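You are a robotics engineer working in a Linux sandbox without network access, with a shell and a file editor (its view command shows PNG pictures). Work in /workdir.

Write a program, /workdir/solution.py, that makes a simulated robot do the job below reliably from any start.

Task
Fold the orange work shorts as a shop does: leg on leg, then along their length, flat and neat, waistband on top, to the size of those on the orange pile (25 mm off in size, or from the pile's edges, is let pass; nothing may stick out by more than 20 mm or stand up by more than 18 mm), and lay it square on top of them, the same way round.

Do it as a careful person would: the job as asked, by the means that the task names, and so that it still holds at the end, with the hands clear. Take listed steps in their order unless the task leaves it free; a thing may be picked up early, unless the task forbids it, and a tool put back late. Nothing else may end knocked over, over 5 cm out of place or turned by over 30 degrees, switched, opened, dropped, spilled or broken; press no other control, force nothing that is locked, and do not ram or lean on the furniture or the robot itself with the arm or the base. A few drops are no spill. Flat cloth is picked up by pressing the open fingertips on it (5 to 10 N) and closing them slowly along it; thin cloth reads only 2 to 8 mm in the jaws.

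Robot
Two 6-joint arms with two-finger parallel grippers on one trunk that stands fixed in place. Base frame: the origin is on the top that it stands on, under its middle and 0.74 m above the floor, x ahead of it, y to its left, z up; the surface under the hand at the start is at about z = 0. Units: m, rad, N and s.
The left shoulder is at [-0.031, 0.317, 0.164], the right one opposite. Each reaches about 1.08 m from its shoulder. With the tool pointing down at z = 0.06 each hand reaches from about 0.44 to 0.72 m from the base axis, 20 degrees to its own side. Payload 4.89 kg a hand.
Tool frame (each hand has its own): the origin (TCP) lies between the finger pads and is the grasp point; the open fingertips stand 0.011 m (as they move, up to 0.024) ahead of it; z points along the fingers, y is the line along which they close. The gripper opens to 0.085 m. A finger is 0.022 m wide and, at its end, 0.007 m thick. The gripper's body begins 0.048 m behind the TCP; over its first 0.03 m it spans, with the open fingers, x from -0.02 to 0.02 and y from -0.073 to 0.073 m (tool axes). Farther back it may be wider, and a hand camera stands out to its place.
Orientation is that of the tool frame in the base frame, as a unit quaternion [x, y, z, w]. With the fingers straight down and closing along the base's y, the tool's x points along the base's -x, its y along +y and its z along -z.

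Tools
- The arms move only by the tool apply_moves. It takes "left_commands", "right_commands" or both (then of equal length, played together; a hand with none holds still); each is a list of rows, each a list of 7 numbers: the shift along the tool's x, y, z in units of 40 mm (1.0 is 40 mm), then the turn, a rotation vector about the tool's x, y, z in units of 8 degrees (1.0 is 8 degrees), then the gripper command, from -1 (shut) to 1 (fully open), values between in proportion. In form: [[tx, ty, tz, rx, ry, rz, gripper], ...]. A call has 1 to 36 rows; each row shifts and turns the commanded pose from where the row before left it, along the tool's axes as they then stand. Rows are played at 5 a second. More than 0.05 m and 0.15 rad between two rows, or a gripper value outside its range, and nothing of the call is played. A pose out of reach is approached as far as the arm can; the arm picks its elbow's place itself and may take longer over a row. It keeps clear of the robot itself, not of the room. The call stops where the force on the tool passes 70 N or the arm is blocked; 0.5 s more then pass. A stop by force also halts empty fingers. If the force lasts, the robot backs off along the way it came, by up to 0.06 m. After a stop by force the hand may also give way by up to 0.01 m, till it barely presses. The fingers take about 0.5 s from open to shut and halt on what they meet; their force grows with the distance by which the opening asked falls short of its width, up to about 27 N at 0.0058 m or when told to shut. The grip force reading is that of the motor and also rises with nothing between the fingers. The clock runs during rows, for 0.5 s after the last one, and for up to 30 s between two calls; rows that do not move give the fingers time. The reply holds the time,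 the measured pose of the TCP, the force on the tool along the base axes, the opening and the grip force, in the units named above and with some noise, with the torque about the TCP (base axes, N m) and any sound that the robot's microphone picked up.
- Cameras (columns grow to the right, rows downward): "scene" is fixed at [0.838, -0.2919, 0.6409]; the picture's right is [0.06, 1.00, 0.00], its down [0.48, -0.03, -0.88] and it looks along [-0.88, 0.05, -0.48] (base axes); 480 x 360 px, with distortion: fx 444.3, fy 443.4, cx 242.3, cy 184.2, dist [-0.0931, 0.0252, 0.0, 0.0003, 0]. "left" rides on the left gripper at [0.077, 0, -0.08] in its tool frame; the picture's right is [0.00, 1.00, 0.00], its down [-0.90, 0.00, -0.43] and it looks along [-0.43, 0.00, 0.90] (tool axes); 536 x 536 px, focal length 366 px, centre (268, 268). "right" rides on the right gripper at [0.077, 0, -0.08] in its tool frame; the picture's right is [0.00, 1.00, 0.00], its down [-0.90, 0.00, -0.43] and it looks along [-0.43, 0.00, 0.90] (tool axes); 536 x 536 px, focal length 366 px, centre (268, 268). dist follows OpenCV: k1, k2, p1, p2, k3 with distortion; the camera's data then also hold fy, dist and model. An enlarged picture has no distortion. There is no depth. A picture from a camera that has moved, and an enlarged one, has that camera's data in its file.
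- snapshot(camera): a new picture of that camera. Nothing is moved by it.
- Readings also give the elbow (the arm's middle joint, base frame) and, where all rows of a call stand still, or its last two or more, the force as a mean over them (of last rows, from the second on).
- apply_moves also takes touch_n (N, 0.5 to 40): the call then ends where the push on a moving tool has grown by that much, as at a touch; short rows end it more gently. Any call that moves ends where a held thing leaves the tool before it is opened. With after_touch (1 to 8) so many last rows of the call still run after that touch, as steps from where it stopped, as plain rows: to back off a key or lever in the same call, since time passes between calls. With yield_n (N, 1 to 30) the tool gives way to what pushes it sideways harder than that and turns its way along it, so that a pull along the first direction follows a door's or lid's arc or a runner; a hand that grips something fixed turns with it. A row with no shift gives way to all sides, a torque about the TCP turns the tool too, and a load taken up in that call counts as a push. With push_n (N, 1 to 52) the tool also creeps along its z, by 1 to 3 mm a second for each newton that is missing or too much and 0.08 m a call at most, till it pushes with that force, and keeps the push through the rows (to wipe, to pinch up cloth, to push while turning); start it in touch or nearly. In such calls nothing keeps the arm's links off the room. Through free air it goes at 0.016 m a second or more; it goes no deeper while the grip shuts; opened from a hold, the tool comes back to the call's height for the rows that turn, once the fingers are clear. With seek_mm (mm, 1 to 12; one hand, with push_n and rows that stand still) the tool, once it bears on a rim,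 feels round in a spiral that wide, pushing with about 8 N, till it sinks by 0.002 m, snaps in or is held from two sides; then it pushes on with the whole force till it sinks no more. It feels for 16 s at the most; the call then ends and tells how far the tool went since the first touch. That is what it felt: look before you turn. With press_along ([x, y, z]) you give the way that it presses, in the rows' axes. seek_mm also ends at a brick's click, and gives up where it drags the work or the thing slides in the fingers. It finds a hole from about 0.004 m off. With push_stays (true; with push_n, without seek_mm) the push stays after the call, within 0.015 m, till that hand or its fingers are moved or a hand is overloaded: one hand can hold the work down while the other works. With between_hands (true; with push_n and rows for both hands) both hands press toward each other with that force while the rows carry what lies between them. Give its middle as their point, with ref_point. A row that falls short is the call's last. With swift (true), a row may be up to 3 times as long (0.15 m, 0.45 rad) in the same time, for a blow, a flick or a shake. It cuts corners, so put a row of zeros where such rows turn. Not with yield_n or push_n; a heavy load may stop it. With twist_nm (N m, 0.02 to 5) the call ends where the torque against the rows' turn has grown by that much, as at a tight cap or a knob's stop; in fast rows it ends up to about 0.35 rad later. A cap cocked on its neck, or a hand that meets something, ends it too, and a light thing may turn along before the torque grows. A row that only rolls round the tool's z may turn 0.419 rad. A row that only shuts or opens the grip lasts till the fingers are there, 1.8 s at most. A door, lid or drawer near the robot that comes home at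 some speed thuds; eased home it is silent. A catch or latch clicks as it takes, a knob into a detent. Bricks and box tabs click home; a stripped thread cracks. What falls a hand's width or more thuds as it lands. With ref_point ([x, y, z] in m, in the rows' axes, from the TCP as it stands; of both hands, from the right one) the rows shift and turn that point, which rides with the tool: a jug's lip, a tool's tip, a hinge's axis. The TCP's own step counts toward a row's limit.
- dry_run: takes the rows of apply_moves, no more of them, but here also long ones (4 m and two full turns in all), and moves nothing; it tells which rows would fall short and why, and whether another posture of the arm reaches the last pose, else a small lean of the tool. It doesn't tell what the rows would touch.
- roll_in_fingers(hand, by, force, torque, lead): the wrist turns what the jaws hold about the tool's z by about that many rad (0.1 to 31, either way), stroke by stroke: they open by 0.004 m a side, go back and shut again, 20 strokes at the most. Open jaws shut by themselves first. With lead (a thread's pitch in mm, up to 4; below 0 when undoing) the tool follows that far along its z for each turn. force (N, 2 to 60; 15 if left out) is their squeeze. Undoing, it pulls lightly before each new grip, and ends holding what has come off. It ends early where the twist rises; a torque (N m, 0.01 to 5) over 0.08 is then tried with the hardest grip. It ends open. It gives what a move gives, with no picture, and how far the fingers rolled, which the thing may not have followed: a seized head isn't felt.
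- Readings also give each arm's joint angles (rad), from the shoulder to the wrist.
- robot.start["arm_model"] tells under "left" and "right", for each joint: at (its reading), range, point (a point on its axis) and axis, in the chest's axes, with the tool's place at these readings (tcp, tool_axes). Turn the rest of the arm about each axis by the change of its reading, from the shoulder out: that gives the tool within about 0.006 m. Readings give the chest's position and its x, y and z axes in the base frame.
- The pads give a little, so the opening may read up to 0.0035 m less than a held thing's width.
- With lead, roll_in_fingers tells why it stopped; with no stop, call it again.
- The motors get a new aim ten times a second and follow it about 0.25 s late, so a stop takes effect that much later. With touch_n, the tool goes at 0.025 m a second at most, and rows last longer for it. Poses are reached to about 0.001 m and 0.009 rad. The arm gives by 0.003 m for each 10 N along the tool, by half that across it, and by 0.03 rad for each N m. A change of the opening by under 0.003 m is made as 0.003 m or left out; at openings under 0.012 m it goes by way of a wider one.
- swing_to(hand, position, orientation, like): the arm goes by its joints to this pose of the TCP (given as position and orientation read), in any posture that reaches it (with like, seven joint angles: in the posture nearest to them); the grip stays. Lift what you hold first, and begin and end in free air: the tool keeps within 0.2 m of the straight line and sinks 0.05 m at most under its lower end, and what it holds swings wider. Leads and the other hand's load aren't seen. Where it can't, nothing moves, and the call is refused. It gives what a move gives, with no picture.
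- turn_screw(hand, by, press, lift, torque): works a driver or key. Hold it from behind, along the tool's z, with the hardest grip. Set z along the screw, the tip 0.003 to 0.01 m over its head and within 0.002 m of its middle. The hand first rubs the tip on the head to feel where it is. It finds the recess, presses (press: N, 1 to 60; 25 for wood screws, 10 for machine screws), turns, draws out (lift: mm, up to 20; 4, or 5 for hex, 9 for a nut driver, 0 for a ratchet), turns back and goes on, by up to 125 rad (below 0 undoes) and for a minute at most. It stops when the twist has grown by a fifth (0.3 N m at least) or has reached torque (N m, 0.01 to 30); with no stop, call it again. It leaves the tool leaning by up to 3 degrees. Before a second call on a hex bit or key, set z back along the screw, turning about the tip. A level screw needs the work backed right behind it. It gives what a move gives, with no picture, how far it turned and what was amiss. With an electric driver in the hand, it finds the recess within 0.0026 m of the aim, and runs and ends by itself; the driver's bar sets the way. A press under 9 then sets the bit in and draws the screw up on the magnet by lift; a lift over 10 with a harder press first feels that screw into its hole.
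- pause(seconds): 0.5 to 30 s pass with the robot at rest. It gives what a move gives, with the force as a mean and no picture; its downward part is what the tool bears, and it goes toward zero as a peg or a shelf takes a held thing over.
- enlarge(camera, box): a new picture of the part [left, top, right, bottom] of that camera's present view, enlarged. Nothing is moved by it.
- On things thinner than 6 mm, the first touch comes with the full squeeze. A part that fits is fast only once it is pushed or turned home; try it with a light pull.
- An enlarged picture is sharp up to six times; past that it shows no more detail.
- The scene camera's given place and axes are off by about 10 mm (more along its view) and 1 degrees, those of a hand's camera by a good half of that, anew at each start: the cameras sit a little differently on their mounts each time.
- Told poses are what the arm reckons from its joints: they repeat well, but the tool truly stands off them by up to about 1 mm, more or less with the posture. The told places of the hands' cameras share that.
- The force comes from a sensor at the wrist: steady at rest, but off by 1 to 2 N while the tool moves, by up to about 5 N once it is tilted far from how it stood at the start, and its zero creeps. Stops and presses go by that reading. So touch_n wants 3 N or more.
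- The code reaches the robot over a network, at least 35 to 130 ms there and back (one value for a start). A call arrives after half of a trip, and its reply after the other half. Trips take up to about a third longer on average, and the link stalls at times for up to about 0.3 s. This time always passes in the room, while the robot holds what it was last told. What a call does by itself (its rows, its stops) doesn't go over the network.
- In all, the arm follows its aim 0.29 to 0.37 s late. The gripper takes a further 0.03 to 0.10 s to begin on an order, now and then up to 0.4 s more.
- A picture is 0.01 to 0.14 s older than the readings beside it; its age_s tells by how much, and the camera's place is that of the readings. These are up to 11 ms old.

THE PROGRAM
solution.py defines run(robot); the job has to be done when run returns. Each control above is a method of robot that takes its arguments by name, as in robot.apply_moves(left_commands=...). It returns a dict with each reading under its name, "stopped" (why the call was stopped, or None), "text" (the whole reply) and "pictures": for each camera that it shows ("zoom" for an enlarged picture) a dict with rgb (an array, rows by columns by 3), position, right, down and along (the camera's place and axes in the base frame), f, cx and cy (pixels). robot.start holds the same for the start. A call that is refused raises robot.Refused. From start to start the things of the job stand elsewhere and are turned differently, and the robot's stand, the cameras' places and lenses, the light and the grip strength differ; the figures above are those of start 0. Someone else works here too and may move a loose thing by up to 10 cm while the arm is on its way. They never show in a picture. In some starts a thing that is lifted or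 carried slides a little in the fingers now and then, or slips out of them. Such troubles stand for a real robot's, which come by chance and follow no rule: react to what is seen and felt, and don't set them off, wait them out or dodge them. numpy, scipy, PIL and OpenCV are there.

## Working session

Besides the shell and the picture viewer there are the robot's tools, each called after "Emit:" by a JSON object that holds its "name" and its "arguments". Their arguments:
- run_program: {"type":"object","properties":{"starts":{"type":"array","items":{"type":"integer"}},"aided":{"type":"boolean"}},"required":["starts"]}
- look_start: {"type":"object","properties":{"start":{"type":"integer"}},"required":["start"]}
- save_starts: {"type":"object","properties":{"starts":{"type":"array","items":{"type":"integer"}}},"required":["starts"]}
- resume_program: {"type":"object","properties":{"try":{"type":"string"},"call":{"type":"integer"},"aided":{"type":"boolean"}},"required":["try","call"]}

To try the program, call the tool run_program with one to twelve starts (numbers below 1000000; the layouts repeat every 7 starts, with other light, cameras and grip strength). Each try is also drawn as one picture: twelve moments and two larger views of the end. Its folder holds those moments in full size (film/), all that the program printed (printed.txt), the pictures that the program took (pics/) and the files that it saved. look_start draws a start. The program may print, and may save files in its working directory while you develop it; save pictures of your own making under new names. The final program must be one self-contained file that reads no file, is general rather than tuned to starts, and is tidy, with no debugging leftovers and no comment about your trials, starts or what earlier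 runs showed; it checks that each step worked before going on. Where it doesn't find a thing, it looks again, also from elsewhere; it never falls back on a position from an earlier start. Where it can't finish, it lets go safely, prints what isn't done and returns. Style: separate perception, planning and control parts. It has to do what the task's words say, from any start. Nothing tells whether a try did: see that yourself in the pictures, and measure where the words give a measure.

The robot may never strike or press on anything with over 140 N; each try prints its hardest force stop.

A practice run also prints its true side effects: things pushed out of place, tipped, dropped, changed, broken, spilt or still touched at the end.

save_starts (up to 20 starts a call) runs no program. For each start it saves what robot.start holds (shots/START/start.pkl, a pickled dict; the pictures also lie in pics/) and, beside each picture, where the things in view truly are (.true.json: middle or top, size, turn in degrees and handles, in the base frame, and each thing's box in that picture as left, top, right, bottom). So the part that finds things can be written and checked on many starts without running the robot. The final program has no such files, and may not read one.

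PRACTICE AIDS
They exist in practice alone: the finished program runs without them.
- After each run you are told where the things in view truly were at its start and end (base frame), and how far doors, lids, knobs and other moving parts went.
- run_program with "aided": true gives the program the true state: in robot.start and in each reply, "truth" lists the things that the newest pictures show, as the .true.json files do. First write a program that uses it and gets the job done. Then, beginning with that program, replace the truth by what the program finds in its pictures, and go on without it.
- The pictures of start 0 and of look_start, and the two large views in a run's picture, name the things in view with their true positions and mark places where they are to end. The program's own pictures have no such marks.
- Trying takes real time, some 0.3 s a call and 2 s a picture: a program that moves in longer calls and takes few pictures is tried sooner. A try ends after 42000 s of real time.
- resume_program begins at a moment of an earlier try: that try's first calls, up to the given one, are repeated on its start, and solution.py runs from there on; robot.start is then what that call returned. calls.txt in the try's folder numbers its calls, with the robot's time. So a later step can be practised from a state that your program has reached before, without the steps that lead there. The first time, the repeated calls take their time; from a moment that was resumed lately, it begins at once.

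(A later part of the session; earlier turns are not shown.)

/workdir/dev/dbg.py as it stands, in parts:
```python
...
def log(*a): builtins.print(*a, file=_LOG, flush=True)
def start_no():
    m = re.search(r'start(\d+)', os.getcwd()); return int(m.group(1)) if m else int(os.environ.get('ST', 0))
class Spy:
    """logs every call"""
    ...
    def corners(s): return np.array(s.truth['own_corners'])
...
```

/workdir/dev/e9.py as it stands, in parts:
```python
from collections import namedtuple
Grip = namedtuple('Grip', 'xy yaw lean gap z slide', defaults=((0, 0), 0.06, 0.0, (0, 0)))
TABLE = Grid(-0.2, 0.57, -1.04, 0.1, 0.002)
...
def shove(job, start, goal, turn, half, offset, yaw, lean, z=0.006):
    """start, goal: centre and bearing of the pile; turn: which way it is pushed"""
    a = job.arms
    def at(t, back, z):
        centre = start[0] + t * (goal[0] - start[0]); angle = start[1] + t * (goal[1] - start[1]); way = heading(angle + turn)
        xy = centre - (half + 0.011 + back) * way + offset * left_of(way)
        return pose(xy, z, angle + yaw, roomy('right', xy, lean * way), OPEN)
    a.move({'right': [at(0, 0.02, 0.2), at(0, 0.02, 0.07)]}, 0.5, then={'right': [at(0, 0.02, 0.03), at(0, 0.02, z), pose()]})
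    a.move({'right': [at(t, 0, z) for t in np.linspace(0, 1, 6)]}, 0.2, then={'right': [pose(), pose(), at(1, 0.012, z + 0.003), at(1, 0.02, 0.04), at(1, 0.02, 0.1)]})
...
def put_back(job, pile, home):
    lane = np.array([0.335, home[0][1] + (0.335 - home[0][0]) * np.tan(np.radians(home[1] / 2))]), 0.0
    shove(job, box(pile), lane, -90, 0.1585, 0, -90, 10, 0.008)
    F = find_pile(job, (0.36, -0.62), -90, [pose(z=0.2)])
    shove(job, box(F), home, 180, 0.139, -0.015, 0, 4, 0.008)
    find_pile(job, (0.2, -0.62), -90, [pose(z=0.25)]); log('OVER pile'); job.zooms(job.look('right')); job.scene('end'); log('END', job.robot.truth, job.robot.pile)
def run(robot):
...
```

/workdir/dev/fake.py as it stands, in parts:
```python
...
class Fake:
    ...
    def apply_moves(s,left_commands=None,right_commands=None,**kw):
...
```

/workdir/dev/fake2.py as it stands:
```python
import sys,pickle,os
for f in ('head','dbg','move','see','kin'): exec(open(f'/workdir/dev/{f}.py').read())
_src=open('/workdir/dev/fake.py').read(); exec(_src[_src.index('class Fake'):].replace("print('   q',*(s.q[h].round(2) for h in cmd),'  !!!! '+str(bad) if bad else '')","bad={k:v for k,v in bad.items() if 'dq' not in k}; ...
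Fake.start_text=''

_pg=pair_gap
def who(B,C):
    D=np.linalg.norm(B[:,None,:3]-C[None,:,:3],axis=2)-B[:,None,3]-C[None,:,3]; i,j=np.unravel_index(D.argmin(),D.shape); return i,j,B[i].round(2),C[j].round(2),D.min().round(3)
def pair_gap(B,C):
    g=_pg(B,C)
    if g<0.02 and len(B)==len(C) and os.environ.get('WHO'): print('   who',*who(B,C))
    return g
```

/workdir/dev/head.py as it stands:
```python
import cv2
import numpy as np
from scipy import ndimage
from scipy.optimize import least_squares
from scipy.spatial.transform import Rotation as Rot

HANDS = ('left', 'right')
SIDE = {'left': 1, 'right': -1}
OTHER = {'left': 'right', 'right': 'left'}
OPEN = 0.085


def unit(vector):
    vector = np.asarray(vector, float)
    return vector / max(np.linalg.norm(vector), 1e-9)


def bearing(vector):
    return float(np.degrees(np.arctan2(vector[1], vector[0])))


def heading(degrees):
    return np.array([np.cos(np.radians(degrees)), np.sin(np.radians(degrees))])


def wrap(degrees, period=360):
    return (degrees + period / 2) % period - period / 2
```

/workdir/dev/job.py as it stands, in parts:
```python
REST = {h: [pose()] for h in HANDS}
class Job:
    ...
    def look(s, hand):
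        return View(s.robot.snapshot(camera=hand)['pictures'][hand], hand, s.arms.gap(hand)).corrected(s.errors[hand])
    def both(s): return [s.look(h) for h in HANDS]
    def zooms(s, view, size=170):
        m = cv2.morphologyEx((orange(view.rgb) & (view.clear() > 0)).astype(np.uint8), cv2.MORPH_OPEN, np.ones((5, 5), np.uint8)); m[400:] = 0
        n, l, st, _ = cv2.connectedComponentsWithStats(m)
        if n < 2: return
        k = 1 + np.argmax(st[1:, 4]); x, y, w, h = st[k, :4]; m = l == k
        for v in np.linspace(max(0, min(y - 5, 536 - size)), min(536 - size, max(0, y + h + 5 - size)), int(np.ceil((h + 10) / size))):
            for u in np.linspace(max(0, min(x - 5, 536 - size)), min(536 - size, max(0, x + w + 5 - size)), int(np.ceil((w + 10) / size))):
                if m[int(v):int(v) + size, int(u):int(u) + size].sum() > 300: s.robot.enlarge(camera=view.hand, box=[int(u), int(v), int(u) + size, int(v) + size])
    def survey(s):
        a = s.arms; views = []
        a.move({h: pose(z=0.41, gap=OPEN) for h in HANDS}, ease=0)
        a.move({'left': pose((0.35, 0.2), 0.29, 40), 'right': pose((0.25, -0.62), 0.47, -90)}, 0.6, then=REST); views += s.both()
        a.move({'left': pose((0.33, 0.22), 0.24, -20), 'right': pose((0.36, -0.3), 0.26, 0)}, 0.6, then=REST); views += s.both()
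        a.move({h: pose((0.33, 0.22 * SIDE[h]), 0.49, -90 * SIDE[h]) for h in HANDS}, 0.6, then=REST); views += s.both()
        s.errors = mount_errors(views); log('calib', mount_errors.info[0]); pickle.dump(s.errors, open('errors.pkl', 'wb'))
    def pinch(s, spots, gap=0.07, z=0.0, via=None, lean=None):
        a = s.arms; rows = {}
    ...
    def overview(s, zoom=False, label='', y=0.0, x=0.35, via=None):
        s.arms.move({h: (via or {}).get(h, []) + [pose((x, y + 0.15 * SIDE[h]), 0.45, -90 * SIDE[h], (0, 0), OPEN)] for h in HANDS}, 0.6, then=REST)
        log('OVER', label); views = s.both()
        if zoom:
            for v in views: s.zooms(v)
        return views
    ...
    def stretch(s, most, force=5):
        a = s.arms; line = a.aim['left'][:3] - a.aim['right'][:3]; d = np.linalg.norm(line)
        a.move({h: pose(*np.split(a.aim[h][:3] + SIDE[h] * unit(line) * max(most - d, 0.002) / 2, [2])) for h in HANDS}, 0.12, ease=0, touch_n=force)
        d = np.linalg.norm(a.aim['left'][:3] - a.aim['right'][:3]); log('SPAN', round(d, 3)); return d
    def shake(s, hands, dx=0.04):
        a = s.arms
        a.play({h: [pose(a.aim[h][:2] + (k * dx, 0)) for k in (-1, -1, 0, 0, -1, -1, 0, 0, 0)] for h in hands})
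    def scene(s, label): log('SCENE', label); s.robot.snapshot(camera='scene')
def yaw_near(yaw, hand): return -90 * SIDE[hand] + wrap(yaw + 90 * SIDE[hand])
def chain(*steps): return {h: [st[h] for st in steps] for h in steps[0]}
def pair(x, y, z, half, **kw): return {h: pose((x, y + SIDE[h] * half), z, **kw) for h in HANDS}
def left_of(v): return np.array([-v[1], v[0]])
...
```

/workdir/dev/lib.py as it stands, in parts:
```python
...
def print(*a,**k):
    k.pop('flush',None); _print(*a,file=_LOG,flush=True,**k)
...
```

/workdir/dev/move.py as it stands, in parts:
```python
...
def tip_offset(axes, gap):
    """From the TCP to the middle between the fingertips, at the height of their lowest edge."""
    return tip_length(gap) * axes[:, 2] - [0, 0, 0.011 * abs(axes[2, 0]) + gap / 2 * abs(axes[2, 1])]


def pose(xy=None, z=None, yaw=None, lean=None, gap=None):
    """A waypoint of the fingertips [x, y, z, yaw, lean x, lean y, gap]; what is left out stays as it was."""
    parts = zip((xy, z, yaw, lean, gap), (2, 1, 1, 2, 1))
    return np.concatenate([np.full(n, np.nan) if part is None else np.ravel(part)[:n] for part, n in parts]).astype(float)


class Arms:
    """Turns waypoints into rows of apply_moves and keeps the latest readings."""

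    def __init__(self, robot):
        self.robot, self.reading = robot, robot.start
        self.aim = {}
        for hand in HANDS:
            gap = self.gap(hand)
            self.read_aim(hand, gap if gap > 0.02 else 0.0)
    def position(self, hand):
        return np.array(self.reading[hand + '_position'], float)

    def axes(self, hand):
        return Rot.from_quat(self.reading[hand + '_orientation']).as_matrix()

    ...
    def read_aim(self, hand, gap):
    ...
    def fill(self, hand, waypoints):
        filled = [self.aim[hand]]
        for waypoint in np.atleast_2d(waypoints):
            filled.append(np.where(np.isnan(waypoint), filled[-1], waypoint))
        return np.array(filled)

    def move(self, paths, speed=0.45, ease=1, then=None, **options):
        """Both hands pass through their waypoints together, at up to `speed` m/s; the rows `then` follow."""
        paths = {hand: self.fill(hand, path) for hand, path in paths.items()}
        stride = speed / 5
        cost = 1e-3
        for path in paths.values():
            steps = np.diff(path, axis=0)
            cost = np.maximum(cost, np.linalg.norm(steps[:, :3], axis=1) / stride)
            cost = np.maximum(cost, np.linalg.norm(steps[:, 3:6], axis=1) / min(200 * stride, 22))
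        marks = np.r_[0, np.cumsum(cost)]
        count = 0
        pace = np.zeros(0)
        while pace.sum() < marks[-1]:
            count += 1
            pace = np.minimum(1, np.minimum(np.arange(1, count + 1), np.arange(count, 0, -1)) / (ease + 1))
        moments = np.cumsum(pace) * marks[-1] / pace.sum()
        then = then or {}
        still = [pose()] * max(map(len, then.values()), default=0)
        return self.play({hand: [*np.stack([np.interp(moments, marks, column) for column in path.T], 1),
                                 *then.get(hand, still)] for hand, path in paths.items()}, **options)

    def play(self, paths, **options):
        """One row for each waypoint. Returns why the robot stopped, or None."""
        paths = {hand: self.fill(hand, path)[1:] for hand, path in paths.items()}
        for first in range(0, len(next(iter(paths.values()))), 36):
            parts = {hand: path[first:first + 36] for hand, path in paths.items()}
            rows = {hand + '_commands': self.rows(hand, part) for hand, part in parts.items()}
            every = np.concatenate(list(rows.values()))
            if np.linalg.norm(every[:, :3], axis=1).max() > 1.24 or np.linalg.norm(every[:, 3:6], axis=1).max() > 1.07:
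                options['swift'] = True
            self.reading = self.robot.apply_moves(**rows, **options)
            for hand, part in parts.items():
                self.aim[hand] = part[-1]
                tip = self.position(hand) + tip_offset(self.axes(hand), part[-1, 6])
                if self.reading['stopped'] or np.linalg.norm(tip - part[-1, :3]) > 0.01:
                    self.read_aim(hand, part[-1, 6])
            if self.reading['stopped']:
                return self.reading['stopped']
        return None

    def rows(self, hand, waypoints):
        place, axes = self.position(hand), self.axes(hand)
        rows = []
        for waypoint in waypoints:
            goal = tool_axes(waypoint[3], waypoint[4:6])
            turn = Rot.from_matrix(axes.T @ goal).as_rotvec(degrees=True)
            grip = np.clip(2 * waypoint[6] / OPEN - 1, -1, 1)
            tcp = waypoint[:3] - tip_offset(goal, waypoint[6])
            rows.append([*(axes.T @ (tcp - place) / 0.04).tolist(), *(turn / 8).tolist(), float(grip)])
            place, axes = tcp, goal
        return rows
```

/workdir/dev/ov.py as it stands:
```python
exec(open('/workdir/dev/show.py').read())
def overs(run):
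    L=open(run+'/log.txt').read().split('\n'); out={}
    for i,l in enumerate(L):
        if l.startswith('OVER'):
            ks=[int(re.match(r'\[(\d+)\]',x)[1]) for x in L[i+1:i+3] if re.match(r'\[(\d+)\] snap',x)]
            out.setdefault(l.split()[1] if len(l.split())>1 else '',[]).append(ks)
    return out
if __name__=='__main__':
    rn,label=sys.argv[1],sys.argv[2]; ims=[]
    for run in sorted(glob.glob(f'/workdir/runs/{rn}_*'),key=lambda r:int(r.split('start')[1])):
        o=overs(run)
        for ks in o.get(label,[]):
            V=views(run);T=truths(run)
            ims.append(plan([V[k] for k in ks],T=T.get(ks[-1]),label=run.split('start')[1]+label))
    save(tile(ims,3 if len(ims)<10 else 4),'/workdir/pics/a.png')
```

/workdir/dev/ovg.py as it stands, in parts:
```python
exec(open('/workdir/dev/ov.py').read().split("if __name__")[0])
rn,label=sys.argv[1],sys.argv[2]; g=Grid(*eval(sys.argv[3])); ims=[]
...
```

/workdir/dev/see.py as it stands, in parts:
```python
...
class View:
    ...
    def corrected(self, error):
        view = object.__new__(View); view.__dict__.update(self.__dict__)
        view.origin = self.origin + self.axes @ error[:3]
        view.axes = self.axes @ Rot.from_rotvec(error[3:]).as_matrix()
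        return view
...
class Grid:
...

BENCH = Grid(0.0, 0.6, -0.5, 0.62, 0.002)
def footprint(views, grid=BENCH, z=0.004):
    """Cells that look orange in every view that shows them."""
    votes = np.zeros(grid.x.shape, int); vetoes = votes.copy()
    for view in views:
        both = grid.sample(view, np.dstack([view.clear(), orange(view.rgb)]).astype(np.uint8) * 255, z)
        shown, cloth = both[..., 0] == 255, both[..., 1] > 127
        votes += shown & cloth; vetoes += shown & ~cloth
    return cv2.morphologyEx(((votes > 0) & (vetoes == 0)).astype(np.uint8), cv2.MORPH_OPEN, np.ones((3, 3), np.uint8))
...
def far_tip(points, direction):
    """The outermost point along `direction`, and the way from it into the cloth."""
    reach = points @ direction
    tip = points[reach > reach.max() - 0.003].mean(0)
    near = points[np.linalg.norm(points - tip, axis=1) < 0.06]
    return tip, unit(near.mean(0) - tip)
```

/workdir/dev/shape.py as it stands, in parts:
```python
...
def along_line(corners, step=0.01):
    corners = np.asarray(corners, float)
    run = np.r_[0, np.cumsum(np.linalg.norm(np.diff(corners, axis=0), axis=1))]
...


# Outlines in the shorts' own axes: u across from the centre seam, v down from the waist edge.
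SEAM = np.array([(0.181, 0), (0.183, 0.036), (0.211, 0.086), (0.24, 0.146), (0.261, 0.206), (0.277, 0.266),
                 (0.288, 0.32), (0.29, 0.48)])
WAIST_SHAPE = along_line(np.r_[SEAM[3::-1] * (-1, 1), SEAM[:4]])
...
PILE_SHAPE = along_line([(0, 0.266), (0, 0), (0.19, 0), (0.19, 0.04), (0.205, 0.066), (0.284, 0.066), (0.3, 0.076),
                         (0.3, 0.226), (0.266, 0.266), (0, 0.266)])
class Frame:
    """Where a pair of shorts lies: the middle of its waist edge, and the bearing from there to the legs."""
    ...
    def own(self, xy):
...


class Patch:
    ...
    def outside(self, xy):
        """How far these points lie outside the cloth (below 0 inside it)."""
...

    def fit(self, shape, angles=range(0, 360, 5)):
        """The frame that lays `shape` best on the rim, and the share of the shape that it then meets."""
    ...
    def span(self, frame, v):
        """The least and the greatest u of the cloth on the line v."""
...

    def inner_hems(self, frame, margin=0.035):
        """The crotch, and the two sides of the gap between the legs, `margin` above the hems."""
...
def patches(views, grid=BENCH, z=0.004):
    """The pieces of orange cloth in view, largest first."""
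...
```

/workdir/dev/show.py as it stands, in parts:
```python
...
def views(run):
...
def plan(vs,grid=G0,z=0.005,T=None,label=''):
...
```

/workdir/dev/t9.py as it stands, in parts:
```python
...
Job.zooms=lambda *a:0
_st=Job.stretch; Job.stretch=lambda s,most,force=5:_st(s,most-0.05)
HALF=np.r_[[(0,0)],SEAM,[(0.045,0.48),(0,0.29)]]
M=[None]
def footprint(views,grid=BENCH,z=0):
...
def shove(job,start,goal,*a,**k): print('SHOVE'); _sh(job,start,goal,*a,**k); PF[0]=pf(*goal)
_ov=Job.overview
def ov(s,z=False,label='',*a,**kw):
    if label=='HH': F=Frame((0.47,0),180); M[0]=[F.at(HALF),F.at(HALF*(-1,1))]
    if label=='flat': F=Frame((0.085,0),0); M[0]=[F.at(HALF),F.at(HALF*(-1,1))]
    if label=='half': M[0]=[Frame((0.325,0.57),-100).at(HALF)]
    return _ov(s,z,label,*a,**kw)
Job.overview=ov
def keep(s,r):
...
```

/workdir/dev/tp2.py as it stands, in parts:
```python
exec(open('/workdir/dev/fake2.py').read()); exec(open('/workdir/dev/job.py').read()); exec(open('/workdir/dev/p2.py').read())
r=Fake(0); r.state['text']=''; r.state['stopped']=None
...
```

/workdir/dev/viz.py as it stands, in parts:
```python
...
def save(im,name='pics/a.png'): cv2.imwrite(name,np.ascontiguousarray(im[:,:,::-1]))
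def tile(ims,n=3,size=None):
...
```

```bash
cd /workdir; python3 - <<'E'
import re
s=open('dev/move.py').read()
old=s[s.index("    def play(self"):s.index("    def rows(self")]
new='''    def play(self, paths, **options):
        """One row for each waypoint, more where a step is too long. Returns why the hands did not get there, or None."""
        paths = {hand: self.fill(hand, path) for hand, path in paths.items()}
        steps = np.diff(list(paths.values()), axis=1)
        shares = np.maximum(np.linalg.norm(steps[..., :3], axis=2) / 0.13, np.linalg.norm(steps[..., 3:6], axis=2) / 23)
        marks = np.r_[0, np.cumsum(np.floor(shares.max(0)) + 1)]
        paths = {hand: resample(path, marks, np.arange(1, marks[-1] + 1)) for hand, path in paths.items()}
        for first in range(0, int(marks[-1]), 36):
            parts = {hand: path[first:first + 36] for hand, path in paths.items()}
            rows = {hand + '_commands': self.rows(hand, part) for hand, part in parts.items()}
            every = np.concatenate(list(rows.values()))
            if np.linalg.norm(every[:, :3], axis=1).max() > 1.24 or np.linalg.norm(every[:, 3:6], axis=1).max() > 1.07:
                options['swift'] = True
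            self.reading = self.robot.apply_moves(**rows, **options)
            trouble = self.reading['stopped']
            for hand, part in parts.items():
                self.aim[hand] = part[-1]
                tip = self.position(hand) + tip_offset(self.axes(hand), part[-1, 6])
                if self.reading['stopped'] or np.linalg.norm(tip - part[-1, :3]) > 0.012:
                    self.read_aim(hand, part[-1, 6])
                    trouble = trouble or f'the {hand} hand fell short'
            if trouble:
                return trouble
        return None

'''
s=s.replace(old,new)
s=s.replace("""        return self.play({hand: [*np.stack([np.interp(moments, marks, column) for column in path.T], 1),
                                 *then.get(hand, still)] for hand, path in paths.items()}, **options)""","""        return self.play({hand: [*resample(path, marks, moments), *then.get(hand, still)]
                          for hand, path in paths.items()}, **options)""")
s=s.replace("class Arms:","""def resample(path, marks, moments):
    return np.stack([np.interp(moments, marks, column) for column in path.T], 1)


class Arms:""")
open('dev/move.py','w').write(s)
s=open('dev/shape.py').read()
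s=s.replace("""SEAM = np.array([(0.181, 0), (0.183, 0.036), (0.211, 0.086), (0.24, 0.146), (0.261, 0.206), (0.277, 0.266),
                 (0.288, 0.32), (0.29, 0.48)])""","""SEAM = np.array([(0.181, 0), (0.183, 0.036), (0.211, 0.086), (0.242, 0.15), (0.263, 0.22), (0.271, 0.28),
                 (0.286, 0.32), (0.29, 0.48)])
BODY_SHAPE = along_line(np.r_[SEAM[6::-1] * (-1, 1), SEAM[:7]])""")
open('dev/shape.py','w').write(s)
s=open('dev/see.py').read()
s=s.replace("BENCH = Grid(0.0, 0.6, -0.5, 0.62, 0.002)","BENCH = Grid(-0.1, 0.6, -0.5, 0.56, 0.002)")
open('dev/see.py','w').write(s)
E
cat > /tmp/h.py <<'E'
exec(open('/workdir/dev/ov.py').read().split("if __name__")[0]); exec(open('/workdir/dev/shape.py').read())
np.set_printoptions(precision=3,suppress=True,linewidth=200); ims=[]
G=Grid(-0.2,0.57,-1.04,0.52,0.002)
for s in (60,61,62,63,64,65):
    V=views(f'/workdir/runs/015_start{s}'); vs=[V[k] for k in (3,4,6,7,9,10)]
    im=plan(vs,G,0.02); m=footprint(vs,G,0.02); im[(m>0)&(cv2.erode(m,np.ones((3,3),np.uint8))==0)]=(0,255,0); ims.append(im)
    for p in patches(vs,G,0.02): print(s,p.area,p.points.mean(0),p.fit(PILE_SHAPE)[1])
save(tile(ims,2),'/workdir/pics/a.png')
E
python3 /tmp/h.py
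```

```text
60 0.07404 [ 0.195 -0.663] 0.7909090909090909
60 0.048392 [ 0.084 -0.178] 0.35454545454545455
61 0.06281199999999999 [ 0.14  -0.686] 0.6454545454545455
61 0.049988 [ 0.086 -0.18 ] 0.39090909090909093
62 0.051444 [ 0.099 -0.685] 0.6363636363636364
62 0.050131999999999996 [ 0.087 -0.178] 0.35454545454545455
63 0.06589199999999999 [ 0.192 -0.669] 0.8636363636363636
63 0.049999999999999996 [ 0.085 -0.179] 0.36363636363636365
64 0.048516 [ 0.085 -0.18 ] 0.37272727272727274
64 0.047088 [ 0.111 -0.671] 0.5636363636363636
65 0.062764 [ 0.142 -0.673] 0.6636363636363637
65 0.050184 [ 0.085 -0.178] 0.37272727272727274
```

View /workdir/pics/a.png

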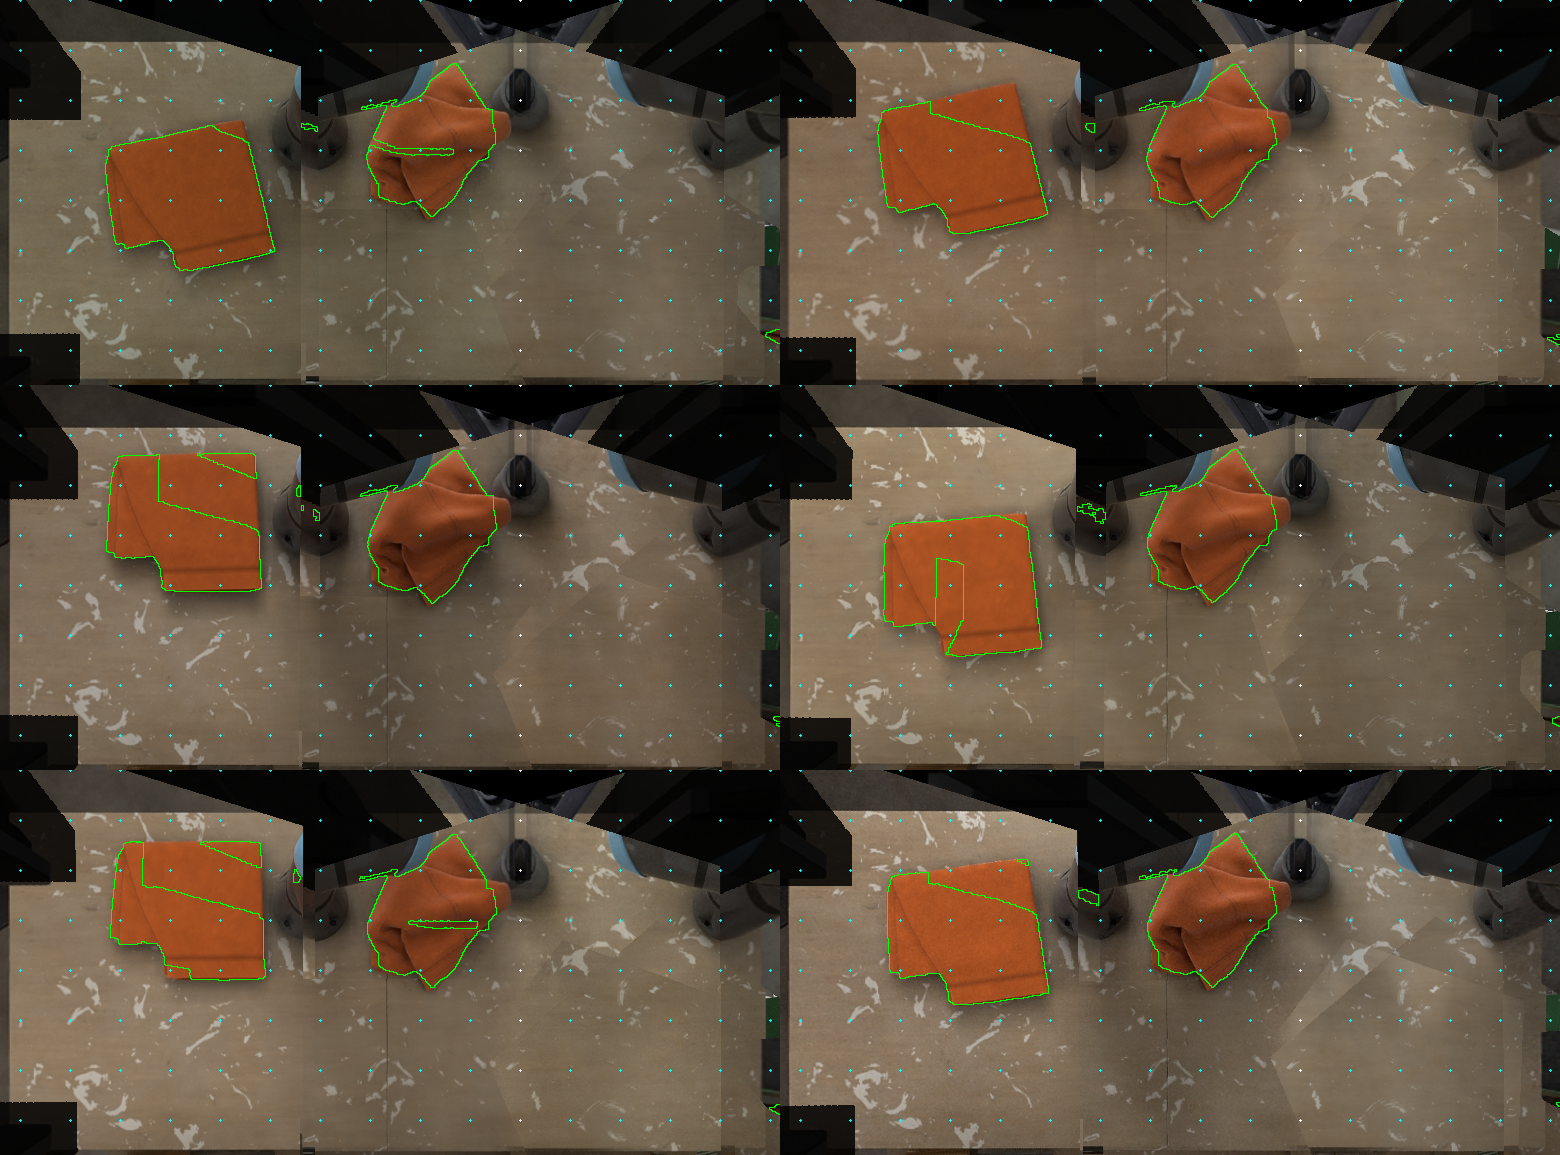

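```bash
cd /workdir; cat > dev/e10.py <<'E'
from collections import namedtuple
Grip = namedtuple('Grip', 'xy yaw lean gap z', defaults=((0, 0), 0.06, 0.0))
TABLE = Grid(-0.2, 0.57, -1.04, 0.1, 0.002)
BASE = {h: np.array([0.06, 0.42 * SIDE[h]]) for h in HANDS}
class Mishap(Exception): pass
def roomy(hand, xy, lean=(0, 0)):
    lean = np.array(lean, float); lean[0] = max(lean[0], min(22, (xy[0] - 0.5) * 450)) if xy[0] > 0.5 else lean[0]
    wrist = np.array(xy) - 0.27 * np.sin(np.radians(lean)) - BASE[hand]
    return lean - unit(wrist) * np.degrees(max(0, 0.285 - np.linalg.norm(wrist)) / 0.27)
def scoop(edge, inward, yaw, bite=0.022, lean=(0, 0), z=0.0):
    gap = bite + 0.016
    return Grip(edge + (bite - gap / 2) * inward, yaw + wrap(bearing(inward) + 90 - yaw, 180), lean, gap, z)
def pinch(job, grips, via=None):
    a = job.arms; rows = {}; paths = {}
    for h, g in grips.items():
        paths[h] = (via or {}).get(h, []) + [pose(g.xy, g.z + 0.062, g.yaw, roomy(h, g.xy, g.lean), g.gap)]
        rows[h] = [pose(z=g.z + d) for d in (0.03, 0.01, 0, 0)]
        rows[h] += [pose(g.xy + 0.0015 * k * heading(g.yaw), gap=w) for w, k in zip(np.linspace(g.gap, 0, 5)[1:], (1, -1, 1, -1))] + [pose(g.xy)]
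    carry(job, paths, 0.5, then=rows)
def carry(job, paths, speed, held=None, **kw):
    trouble = job.arms.move(paths, speed, **kw)
    if trouble and 'touch_n' not in kw: raise Mishap(trouble)
    for h in HANDS:
        if job.arms.aim[h][6] == 0 and job.arms.gap(h) < 0.0008: raise Mishap(f'{h} is empty')
def let_go(job, z, away, gap):
    a = job.arms
    a.play({h: [pose(z=z + 0.004), pose(z=z, gap=gap / 2), pose(gap=gap), pose(), pose(a.aim[h][:2] + away[h] / 2, z + 0.002), pose(a.aim[h][:2] + away[h], z + 0.01), pose(z=z + 0.04), pose(z=z + 0.075)] for h in HANDS})
    log('LETGO'); job.both()
def drop(job):
    a = job.arms
    a.play({h: [pose(gap=0.05), pose(), pose(z=a.aim[h][2] + 0.04), pose(z=a.aim[h][2] + 0.08)] for h in HANDS})
    a.move({h: [pose(z=max(a.aim[h][2], 0.36))] for h in HANDS}, 0.4)
TRAIL = {'right': [pose((0.33, -0.03), 0.68, 90, (0, 25)), pose((0.35, -0.075), 0.56, lean=(0, 15)), pose((0.41, -0.56), 0.2, lean=(0, 0))],
         'left': [pose((0.32, 0.006), 0.73, -90, (0, -35)), pose((0.33, 0.07), 0.655, lean=(0, -25)), pose((0.38, 0.70), 0.236, lean=(0, 0))]}
def untangle(job, views):
    a = job.arms; cloth = patches(views, z=0.015)[0]; inner = cloth.points[cloth.outside(cloth.points) < -0.033]
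    spot = inner[np.argmin(np.linalg.norm(inner - (0.33, 0), axis=1))] if cloth.area < 0.07 else None
    if spot is None:
        tip, inward = far_tip(cloth.points[(cloth.points[:, 0] > 0.12) & (cloth.points[:, 0] < 0.5)], np.array([0, -1.0])); spot = tip + 0.03 * inward
    log('GRASP', spot, cloth.area)
    a.move({'left': pose((0.36, 0.3), 0.42, -90, (0, 0), OPEN)}, 0.6)
    pinch(job, {'right': Grip(spot, 90, (0, 0), OPEN, 0.003 if cloth.area < 0.07 else 0)}, {'right': [pose(spot, 0.28, 90, roomy('right', spot))]})
    carry(job, {'right': [pose(a.aim['right'][:2] * 0.4 + (0.2, -0.08), 0.28), *TRAIL['right']], 'left': [pose(), pose((0.36, 0.35), 0.41), pose(), pose((0.36, 0.0), 0.35)]}, 0.45, then=REST)
    tip, inward, i = job.tip([job.look('left')], (0, 1))
    pinch(job, {'left': Grip(tip + 0.025 * inward, yaw_near(bearing(inward), 'left'), (0, 0), 0.07)})
    carry(job, {'right': [pose((0.43, -0.46), 0.14), pose(z=0.19, gap=OPEN), pose(z=0.34), pose((0.38, -0.35), 0.41), pose(), pose((0.36, 0.0), 0.35)],
                'left': [pose(), pose(), pose((0.34, -0.02), 0.28, -90, (0, 0)), *TRAIL['left']]}, 0.45, then=REST)
    tip, inward, i = job.tip([job.look('right')], (0, -1))
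    pinch(job, {'right': Grip(tip + 0.025 * inward, yaw_near(bearing(inward), 'right'), (0, 0), 0.07)})
    carry(job, {'left': [pose((0.40, 0.55), 0.43), pose((0.49, 0.27), 0.52, -90)], 'right': [pose((0.40, 0.02), 0.28), pose((0.49, -0.27), 0.52, 90, (0, 0))]}, 0.45)
    half = job.stretch(0.63, 3) / 2 - 0.005
    carry(job, chain(pair(0.53, 0, 0.476, half), pair(0.52, 0, 0.406, half), pair(0.21, 0, 0.236, half), pair(0.17, 0, 0.176, 0.2)), 0.3,
           then={h: [pose(z=0.2, gap=OPEN), pose(z=0.22), pose(z=0.25)] for h in HANDS})
def spread(job, patch, F, k):
    a = job.arms; grips = {}; ends = patch.span(F, 0.025); sign = 1 if F.u[1] > 0 else -1
    for h in HANDS:
        s = SIDE[h] * sign; u = np.clip(ends[s > 0], -0.185, 0.185)
        grips[h] = scoop(F.at((u, 0.027)), -s * F.u, 0) if k % 2 else Grip(F.at((u - s * 0.02, 0.036)), yaw_near(bearing(-s * F.u), h), gap=0.045)
    pinch(job, grips)
    half = np.linalg.norm(grips['left'].xy - grips['right'].xy) / 2 - 0.015 * (k % 2)
    carry(job, chain({h: pose(g.xy + SIDE[h] * np.array([0, -0.015 * (k % 2)]), 0.1) for h, g in grips.items()}, {h: pose((0.45, SIDE[h] * half), 0.53, 0 if k % 2 else -90 * SIDE[h], (0, 0)) for h in HANDS}), 0.4)
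    half = (job.stretch(0.39, 4) - 0.008) / 2; job.shake(HANDS); log('HANG'); job.both()
    end = {h: pose((0.135, SIDE[h] * half), 0.016, lean=(0, 10 * SIDE[h])) for h in HANDS}
    carry(job, chain(pair(0.545, 0, 0.50, half), pair(0.55, 0, 0.44, half), pair(0.33, 0, 0.245, half), end), 0.3)
    let_go(job, 0.005, {h: np.array([-0.01, 0.012 * SIDE[h]] if k % 2 else [-0.03, 0.0]) for h in HANDS}, 0.04)
def flatness(patch):
    F, score = patch.fit(BODY_SHAPE, range(-30, 31, 5))
    if F is None: return None, 1
    short = np.array([np.interp(v, *SEAM.T[::-1]) - np.array(patch.span(F, v)) * (-1, 1) for v in (0.025, 0.15, 0.22, 0.28, 0.34)])
    found = patch.inner_hems(F); crotch = F.own(found[0]) if found else np.zeros(2)
    log('FLAT', F.origin, round(F.angle, 1), round(score, 2), 'short', short.ravel(), 'crotch', crotch)
    return F, max(short.max(), 0.288 - crotch[1])
def valley(job, patch, F, k):
    a = job.arms; vs = dict(zip(('right', 'left'), ((0.027, 0.33), (0.027, 0.38), (0.10, 0.38))[k % 3])); bite = (0.018, 0.026)[k // 6]
    grips, paths = {}, {}
    for h, v in vs.items():
        lo, hi = patch.span(F, v); lean = (-15 if v < 0.05 else -4, 0) if h == 'right' else (0, 0)
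        inward = F.u
        grips[h] = scoop(F.at((lo, v)), inward, 180 if h == 'right' else 0, bite, lean)
        start, goal = F.at((lo + bite, v)), F.at((hi - bite - 0.008, v)); r = np.linalg.norm(goal - start) / 2
        paths[h] = [pose(p := start + (goal - start) * (1 - np.cos(t)) / 2, 0.014 + 0.85 * r * np.sin(t), lean=(lean[0], (8 if h == 'right' else -30) * t / np.pi)) for t in np.linspace(0, np.pi, 9)[1:]]
    pinch(job, grips, {'right': [pose((0.2, -0.2), 0.3, 150)], 'left': [pose((0.46, 0.0), 0.33, -20)]})
    carry(job, paths, 0.25)
    let_go(job, 0.008, {'left': 0.035 * F.u, 'right': 0.025 * F.u}, 0.04)
def box(F): return F.at((0.1535, 0.134)), wrap(F.angle + 180)
def find_pile(job, xy, yaw, via=()):
    a = job.arms; a.move({'right': [*via, pose(xy, 0.45, yaw, (0, 0), OPEN)]}, 0.6, then={'right': [pose()]})
    return pile_in([job.look('right')], job)
def pile_in(views, job):
    F, score = max((p.fit(PILE_SHAPE) for p in patches(views, TABLE, 0.026)[:2]), key=lambda f: f[1]); log('PILE', *box(F), round(score, 2), job.robot.pile and (job.robot.pile['centre'], job.robot.pile['yaw'] + 90))
    return F
def shove(job, start, goal, turn, half, offset, yaw, lean, z=0.006):
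    """start, goal: centre and bearing of the pile; turn: which way it is pushed"""
    a = job.arms
    def at(t, back, z):
        centre = start[0] + t * (goal[0] - start[0]); angle = start[1] + t * (goal[1] - start[1]); way = heading(angle + turn)
        xy = centre - (half + 0.011 + back) * way + offset * left_of(way)
        return pose(xy, z, angle + yaw, roomy('right', xy, lean * way) , OPEN)
    a.move({'right': [at(0, 0.02, 0.2), at(0, 0.02, 0.07)]}, 0.5, then={'right': [at(0, 0.02, 0.03), at(0, 0.02, z), pose()]})
    a.move({'right': [at(t, 0, z) for t in np.linspace(0, 1, 6)]}, 0.2, then={'right': [pose(), pose(), at(1, 0.012, z + 0.003), at(1, 0.02, 0.04), at(1, 0.02, 0.1)]})
def fetch(job, park_y):
    F = find_pile(job, (0.25, -0.62), -90, [pose((0.38, -0.2), 0.4, -60)]); home = box(F)
    lane = np.array([0.355, home[0][1] + (0.355 - home[0][0]) * np.tan(np.radians(home[1] / 2))]), 0.0
    shove(job, home, lane, 0, 0.139, 0, 0, 0)
    F = find_pile(job, (0.36, -0.62), -90, [pose(z=0.2)])
    shove(job, box(F), (np.array([0.36, park_y]), 0.0), 90, 0.1585, -0.015, -90, 5)
    return home, find_pile(job, (0.37, park_y + 0.04), -90, [pose(z=0.2)])
def hang_and_lay(job, grips, inner, target, level, k, label):
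    """grips on the fold line; `inner` is the hand at the centre fold; target: the frame of the packet to be"""
    a = job.arms; outer = OTHER[inner]; line = grips[outer].xy - grips[inner].xy
    width = np.linalg.norm(line) + 0.002; middle = np.mean([g.xy for g in grips.values()], 0); a0 = bearing(line); a1 = a0 + wrap(bearing(target.u) - a0)
    def bar(xy, z, angle, lean=0):
        places = {inner: xy - width / 2 * heading(angle), outer: xy + width / 2 * heading(angle)}
        return {h: pose(p, z, angle, roomy(h, p, lean * target.v)) for h, p in places.items()}
    def over(v, z, lean=0): return bar(target.at((0.03 + width / 2, v)), z + level, a1, lean)
    start = target.at((0.03 + width / 2, 0)); half_way = (middle + start) / 2; half_way[0] = min(half_way[0], 0.4)
    carry(job, chain({h: pose(z=0.15) for h in HANDS}, bar(middle, 0.33, a0), bar(half_way, 0.35, (a0 + a1) / 2), over(0.0, 0.32)), 0.3, then=REST)
    log('HANG'); job.both(); job.scene(label)
    tilt = -20 * ((k // 2) % 2)
    carry(job, chain(over(-0.03, 0.27), over(0.117, 0.16), over(0.257, 0.02, tilt)), 0.25)
    let_go(job, level + 0.01, {h: 0.025 * target.v for h in HANDS}, 0.05)
def centre_edge(patch, F, top, bottom):
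    """Turns the frame so that u = 0 runs along the centre fold, and v = 0 along the waist edge."""
    vs = np.linspace(top, bottom, 8); slope, offset = np.polyfit(vs, [patch.span(F, v)[0] for v in vs], 1)
    G = Frame(F.at((offset, 0)), bearing(F.v + slope * F.u)); own = G.own(patch.points)
    return Frame(G.at((0, np.mean([own[np.abs(own[:, 0] - u) < 0.004, 1].min() for u in (0.03, 0.07, 0.11, 0.14)]))), G.angle)
def put_back(job, pile, home):
    lane = np.array([0.335, home[0][1] + (0.335 - home[0][0]) * np.tan(np.radians(home[1] / 2))]), 0.0
    shove(job, box(pile), lane, -90, 0.1585, 0, -90, 10, 0.008)
    F = find_pile(job, (0.36, -0.62), -90, [pose(z=0.2)])
    shove(job, box(F), home, 180, 0.139, -0.015, 0, 4, 0.008)
    find_pile(job, (0.2, -0.62), -90, [pose(z=0.25)]); log('OVER pile'); job.zooms(job.look('right')); job.scene('end'); log('END', job.robot.truth, job.robot.pile)
def measure(job, F, label):
    T = job.robot.truth; log(label, 'H,W,C', F.own(np.r_[job.robot.corners()[:, :2], [T['neck'][:2]]]).ravel(), 'top', T['top_z'], {k: v for k, v in T.items() if k in ('size', 'open')})
def run(robot):
    robot = Spy(robot); job = Job(robot); a = job.arms; k = start_no() % 12
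    views = job.survey(); tangles = lays = 0; flat = None
    while flat is None:
        try:
            patch = patches(views)[0]; F, score = patch.fit(WAIST_SHAPE); log('WAIST', F and F.origin, F and F.angle, score)
            if score < 0.68 or abs(F.u[1]) < 0.6:
                tangles += 1
                if tangles > 2: return
                untangle(job, views); views = job.overview(False, 'HH'); continue
            lays += 1; spread(job, patch, F, k)
            views = job.overview(False, 'flat', x=0.32, via={h: [pose((0.2, 0.17 * SIDE[h]), 0.25)] for h in HANDS})
            patch = patches(views)[0]; F, error = flatness(patch)
            if error < (0.018, 0.025, 0.04)[lays - 1]: flat = F
            elif lays == 3: return
        except Mishap as e:
            log('MISHAP', e); drop(job); views = job.overview(False, 'after')
            if tangles + lays > 4: return
    try: rest(job, patch, flat, k)
    except Mishap as e: log('MISHAP', e); drop(job); job.overview(False, 'after')
def rest(job, patch, flat, k):
    a = job.arms
    valley(job, patch, flat, k)
    views = job.overview(True, 'half', 0.13, via={'right': [pose((0.22, 0.08), 0.3)], 'left': [pose((0.44, 0.33), 0.3)]})
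    strip = patches(views, z=0.008)[0]; F = centre_edge(strip, flat, 0.03, 0.25); log('STRIP', F.origin, F.angle, *[np.array(strip.span(F, v)) for v in (0.15, 0.28, 0.34, 0.44)]); measure(job, F, 'HALF')
    lo, hi = strip.span(F, 0.275); inset = (0.025, 0.035)[k % 2]
    grips = {'right': Grip(F.at((0.028, 0.278)), bearing(F.u), z=0.001), 'left': Grip(F.at((hi - inset, 0.278)), bearing(F.u), z=0.001)}
    pinch(job, grips, {'right': [pose(z=0.3, yaw=90)], 'left': [pose(z=0.3, yaw=90)]})
    target = Frame((0.245, 0.30), -90)
    hang_and_lay(job, grips, 'right', target, 0.0, k, 'cross')
    views = job.overview(True, 'packet', 0.17, x=0.38, via={'right': [pose((0.28, -0.05), 0.3)], 'left': [pose((0.48, 0.2), 0.33)]})
    packet = patches(views, z=0.012)[0]; F = centre_edge(packet, target, 0.03, 0.22); own = F.own(packet.points)
    log('PACKET', F.origin, F.angle, 'u', own[:, 0].min(), own[:, 0].max(), 'v', own[:, 1].min(), own[:, 1].max()); measure(job, F, 'FIRST')
    a.move({'left': pose((0.36, 0.36), 0.42)}, 0.6)
    home, pile = fetch(job, min(-0.14, packet.points[:, 1].min() - 0.2))
    hi = packet.span(F, own[:, 1].max() - 0.04)[1]; grips = {}
    for h, u in (('left', 0.03), ('right', hi - 0.035)):
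        edge = own[np.abs(own[:, 0] - u) < 0.008, 1].max(); grips[h] = scoop(F.at((u, edge)), -F.v, 0, (0.026, 0.036)[(k // 4) % 2], z=0.001)
    pinch(job, grips, {'left': [pose((0.28, 0.2), 0.3, 0)], 'right': [pose((0.47, -0.05), 0.3, 0)]})
    hang_and_lay(job, grips, 'left', pile, 0.032, k, 'second')
    job.overview(True, 'placed', box(pile)[0][1], x=0.38, via={h: [pose(z=0.25)] for h in HANDS}); measure(job, pile, 'PLACED')
    a.move({'left': pose((0.36, 0.42), 0.35), 'right': pose(z=0.35)}, 0.6)
    put_back(job, pile, home)
E
python3 - <<'E'
s=open('/workdir/dev/job.py').read()
s=s.replace("pickle.dump(s.errors, open('errors.pkl', 'wb'))","pickle.dump(s.errors, open('errors.pkl', 'wb'))\n        return [v.corrected(s.errors[v.hand]) for v in views]")
open('/workdir/dev/job.py','w').write(s)
s=open('/workdir/dev/t9.py').read()
s=s.replace("'e9'","'e10'").replace("M=[None]","M=[[np.array([(0,-0.25),(0.2,-0.2),(0.17,-0.07),(0,-0.1)])]]")
s=s.replace("""    if label=='flat': F=Frame((0.085,0),0); M[0]=[F.at(HALF),F.at(HALF*(-1,1))]
    if label=='half': M[0]=[Frame((0.325,0.57),-100).at(HALF)]""","""    if label=='flat':
        F=Frame((0.1,float(os.environ.get('FY',0))),float(os.environ.get('FA',0))); FL[0]=F; h=HALF*((0.85,1) if os.environ.get('RELAY') and FL[1]==0 else (1,1)); FL[1]+=1; M[0]=[F.at(h),F.at(HALF*(-1,1))]
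    if label=='half': M[0]=[FL[0].at(HALF)]
    if label=='packet': M[0]=[Frame((0.245,0.30),-90).at([(0,0),(0.18,0),(0.2,0.07),(0.29,0.07),(0.275,0.268),(0,0.268)])]""").replace("_ov=Job.overview","_ov=Job.overview; FL=[0,0]")
s=s.replace("Job.stretch=lambda s,most,force=5:_st(s,most-0.05)","Job.stretch=lambda s,most,force=5:_st(s,most-0.05 if most<0.5 else most)")
open('/workdir/dev/t10.py','w').write(s)
E
ST=1 RELAY=1 P="[0.077,-0.68]" Y=-10 python3 dev/t10.py 2>&1 | grep -E '!!!!|^[A-Z]|Error|line' | cut -c1-220
```

```text
WAIST None None 0.0
GRASP [ 0.146 -0.11 ] 0.027204
SPAN 0.63
OVER HH
WAIST [0.471 0.   ] 179.9521866671521 1.0
SPAN 0.34
HANG
LETGO
OVER flat
FLAT [ 0.099 -0.001] 0.0 0.66 short [-0.     0.025  0.001  0.035  0.     0.038  0.     0.04   0.002  0.041] crotch [0.001 0.295]
WAIST [ 0.099 -0.027] -0.0741581567860976 0.7285714285714285
SPAN 0.34
HANG
LETGO
OVER flat
FLAT [0.099 0.   ] -0.1 1.0 short [ 0.     0.001 -0.     0.    -0.001 -0.001 -0.001 -0.001  0.     0.001] crotch [-0.     0.295]
  !!!! {'l.wall': (0.005, 13)}
  !!!! {'l.wall': (0.008, 0)}
  !!!! {'pair': (-0.005, 7)}
LETGO
OVER half
STRIP [ 0.1 -0. ] -0.0001204632117444612 [0.    0.244] [0.    0.274] [0.01  0.286] [0.034 0.29 ]
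HALF H,W,C [0.14 0.32 0.14 0.32 0.14 0.32 0.14 0.32 0.   0.37] top 0 {}
HANG
SCENE cross
LETGO
OVER packet
PACKET [0.244 0.3  ] -90.0 u -1.641026710857455e-17 0.29000000000000026 v 0.0 0.26800000000000024
FIRST H,W,C [0.176 0.16  0.176 0.16  0.176 0.16  0.176 0.16  0.226 0.3  ] top 0 {}
PILE [ 0.077 -0.68 ] -9.706320122007014 1.0 None
SHOVE
PILE [ 0.355 -0.704] 0.04449359986165291 1.0 None
SHOVE
PILE [ 0.36  -0.168] 0.3183564762482547 1.0 None
HANG
SCENE second
LETGO
OVER placed
PLACED H,W,C [-0.154  0.073 -0.154  0.073 -0.154  0.073 -0.154  0.073 -0.014  0.023] top 0 {}
SHOVE
PILE [ 0.335 -0.702] 0.07384464005110658 1.0 None
SHOVE
PILE [ 0.077 -0.68 ] -9.373501889177987 1.0 None
OVER pile
SCENE end
END {'centre': [0.3, 0, 0], 'neck': [0.47, 0, 0], 'own_corners': [[0.42, 0.14, 0], [0.42, 0.14, 0], [0.42, 0.14, 0], [0.42, 0.14, 0]], 'top_z': 0} None
```

```bash
cd /workdir; for k in 0 1 2; do for fa in "0 0" "5 0.02" "-5 -0.02"; do set -- $fa; echo "== $k $fa"; ST=$k FA=$1 FY=$2 WHO=1 P="[0.2,-0.68]" Y=10 python3 dev/t10.py 2>&1 | grep -E -B1 '!!!!|Error|MISHAP' | grep -E '!!!!|who|Error|MISHAP' | cut -c1-200; done; done
```

```text
== 0 0 0
   who 5 37 [0.11 0.29 0.16 0.06] [0.15 0.22 0.16 0.02] -0.006
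  !!!! {'pair': (-0.006, 7)}
== 0 5 0.02
   who 5 37 [0.12 0.29 0.16 0.06] [0.13 0.21 0.11 0.02] 0.015
  !!!! {'pair': (0.006, 14)}
   who 5 37 [0.13 0.3  0.16 0.06] [0.13 0.24 0.17 0.02] -0.022
  !!!! {'pair': (-0.022, 7)}
   who 5 37 [0.13 0.3  0.16 0.06] [0.15 0.22 0.21 0.02] 0.017
  !!!! {'pair': (0.017, 0)}
== 0 -5 -0.02
== 1 0 0
  !!!! {'l.wall': (0.005, 13)}
  !!!! {'l.wall': (0.008, 0)}
   who 5 37 [0.11 0.29 0.16 0.06] [0.15 0.22 0.16 0.02] -0.005
  !!!! {'pair': (-0.005, 7)}
== 1 5 0.02
  !!!! {'l.wall': (-0.004, 13)}
   who 5 37 [0.11 0.29 0.16 0.06] [0.13 0.21 0.11 0.02] 0.013
  !!!! {'l.wall': (-0.001, 0), 'pair': (0.006, 14)}
   who 5 37 [0.13 0.3  0.16 0.06] [0.13 0.24 0.17 0.02] -0.027
  !!!! {'pair': (-0.027, 7)}
   who 5 37 [0.13 0.3  0.16 0.06] [0.15 0.22 0.21 0.02] 0.015
  !!!! {'pair': (0.015, 0)}
== 1 -5 -0.02
== 2 0 0
  !!!! {'l.wall': (0.005, 13)}
  !!!! {'l.wall': (0.008, 0)}
   who 5 37 [0.11 0.29 0.16 0.06] [0.2  0.26 0.16 0.02] 0.019
  !!!! {'pair': (0.019, 7)}
== 2 5 0.02
  !!!! {'l.wall': (-0.004, 13)}
   who 5 28 [0.12 0.29 0.16 0.06] [0.19 0.2  0.18 0.06] 0.012
  !!!! {'l.wall': (-0.001, 0), 'pair': (0.008, 14)}
   who 5 37 [0.13 0.3  0.16 0.06] [0.18 0.28 0.17 0.02] -0.026
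  !!!! {'pair': (-0.026, 7)}
   who 5 37 [0.13 0.3  0.16 0.06] [0.19 0.25 0.21 0.02] 0.011
  !!!! {'pair': (0.011, 0)}
== 2 -5 -0.02
```

```bash
cd /workdir; python3 - <<'E'
s=open('dev/e10.py').read()
s=s.replace("lean = (-15 if v < 0.05 else -4, 0) if h == 'right' else (0, 0)","lean = (-12 if v < 0.05 else -2, 0) if h == 'right' else (5, 0)")
s=s.replace("(8 if h == 'right' else -30)","(22 if h == 'right' else -30)").replace("'right': 0.025 * F.u}, 0.04)","'right': 0.012 * F.u}, 0.04, {'left': (0, 0), 'right': (0.01, -0.03)})")
s=s.replace("def let_go(job, z, away, gap):","def let_go(job, z, away, gap, then=None):").replace("pose(z=z + 0.04), pose(z=z + 0.075)] for h in HANDS})","pose(z=z + 0.04), pose(a.aim[h][:2] + away[h] + (then[h] if then else 0), z + 0.075)] for h in HANDS})")
s=s.replace("end = {h: pose((0.135, SIDE[h] * half), 0.016","end = {h: pose((0.135, SIDE[h] * half - 0.005), 0.016").replace("pair(0.545, 0, 0.50, half), pair(0.55, 0, 0.44, half), pair(0.33, 0, 0.245, half)","pair(0.545, -0.005, 0.50, half), pair(0.55, -0.005, 0.44, half), pair(0.33, -0.005, 0.245, half)")
open('dev/e10.py','w').write(s)
E
for k in 0 1 2; do for fa in "0 0" "3 0.01" "-5 -0.02"; do set -- $fa; echo "== $k $fa"; ST=$k FA=$1 FY=$2 WHO=1 P="[0.2,-0.68]" Y=10 python3 dev/t10.py 2>&1 | grep -E -B1 '!!!!|Error|MISHAP' | grep -E '!!!!|who|Error|MISHAP' | cut -c1-200; done; done; cat dev/head.py dev/dbg.py dev/move.py dev/see.py dev/shape.py dev/job.py dev/e10.py > solution.py
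```

```text
== 0 0 0
== 0 3 0.01
== 0 -5 -0.02
== 1 0 0
== 1 3 0.01
  !!!! {'l.wall': (0.016, 13)}
  !!!! {'l.wall': (0.019, 0)}
   who 5 37 [0.12 0.3  0.16 0.06] [0.13 0.2  0.14 0.02] 0.017
  !!!! {'pair': (0.017, 6)}
== 1 -5 -0.02
== 2 0 0
== 2 3 0.01
  !!!! {'l.wall': (0.016, 13)}
  !!!! {'l.wall': (0.019, 0)}
   who 5 37 [0.12 0.3  0.16 0.06] [0.19 0.24 0.14 0.02] 0.008
  !!!! {'pair': (0.008, 6)}
== 2 -5 -0.02
```

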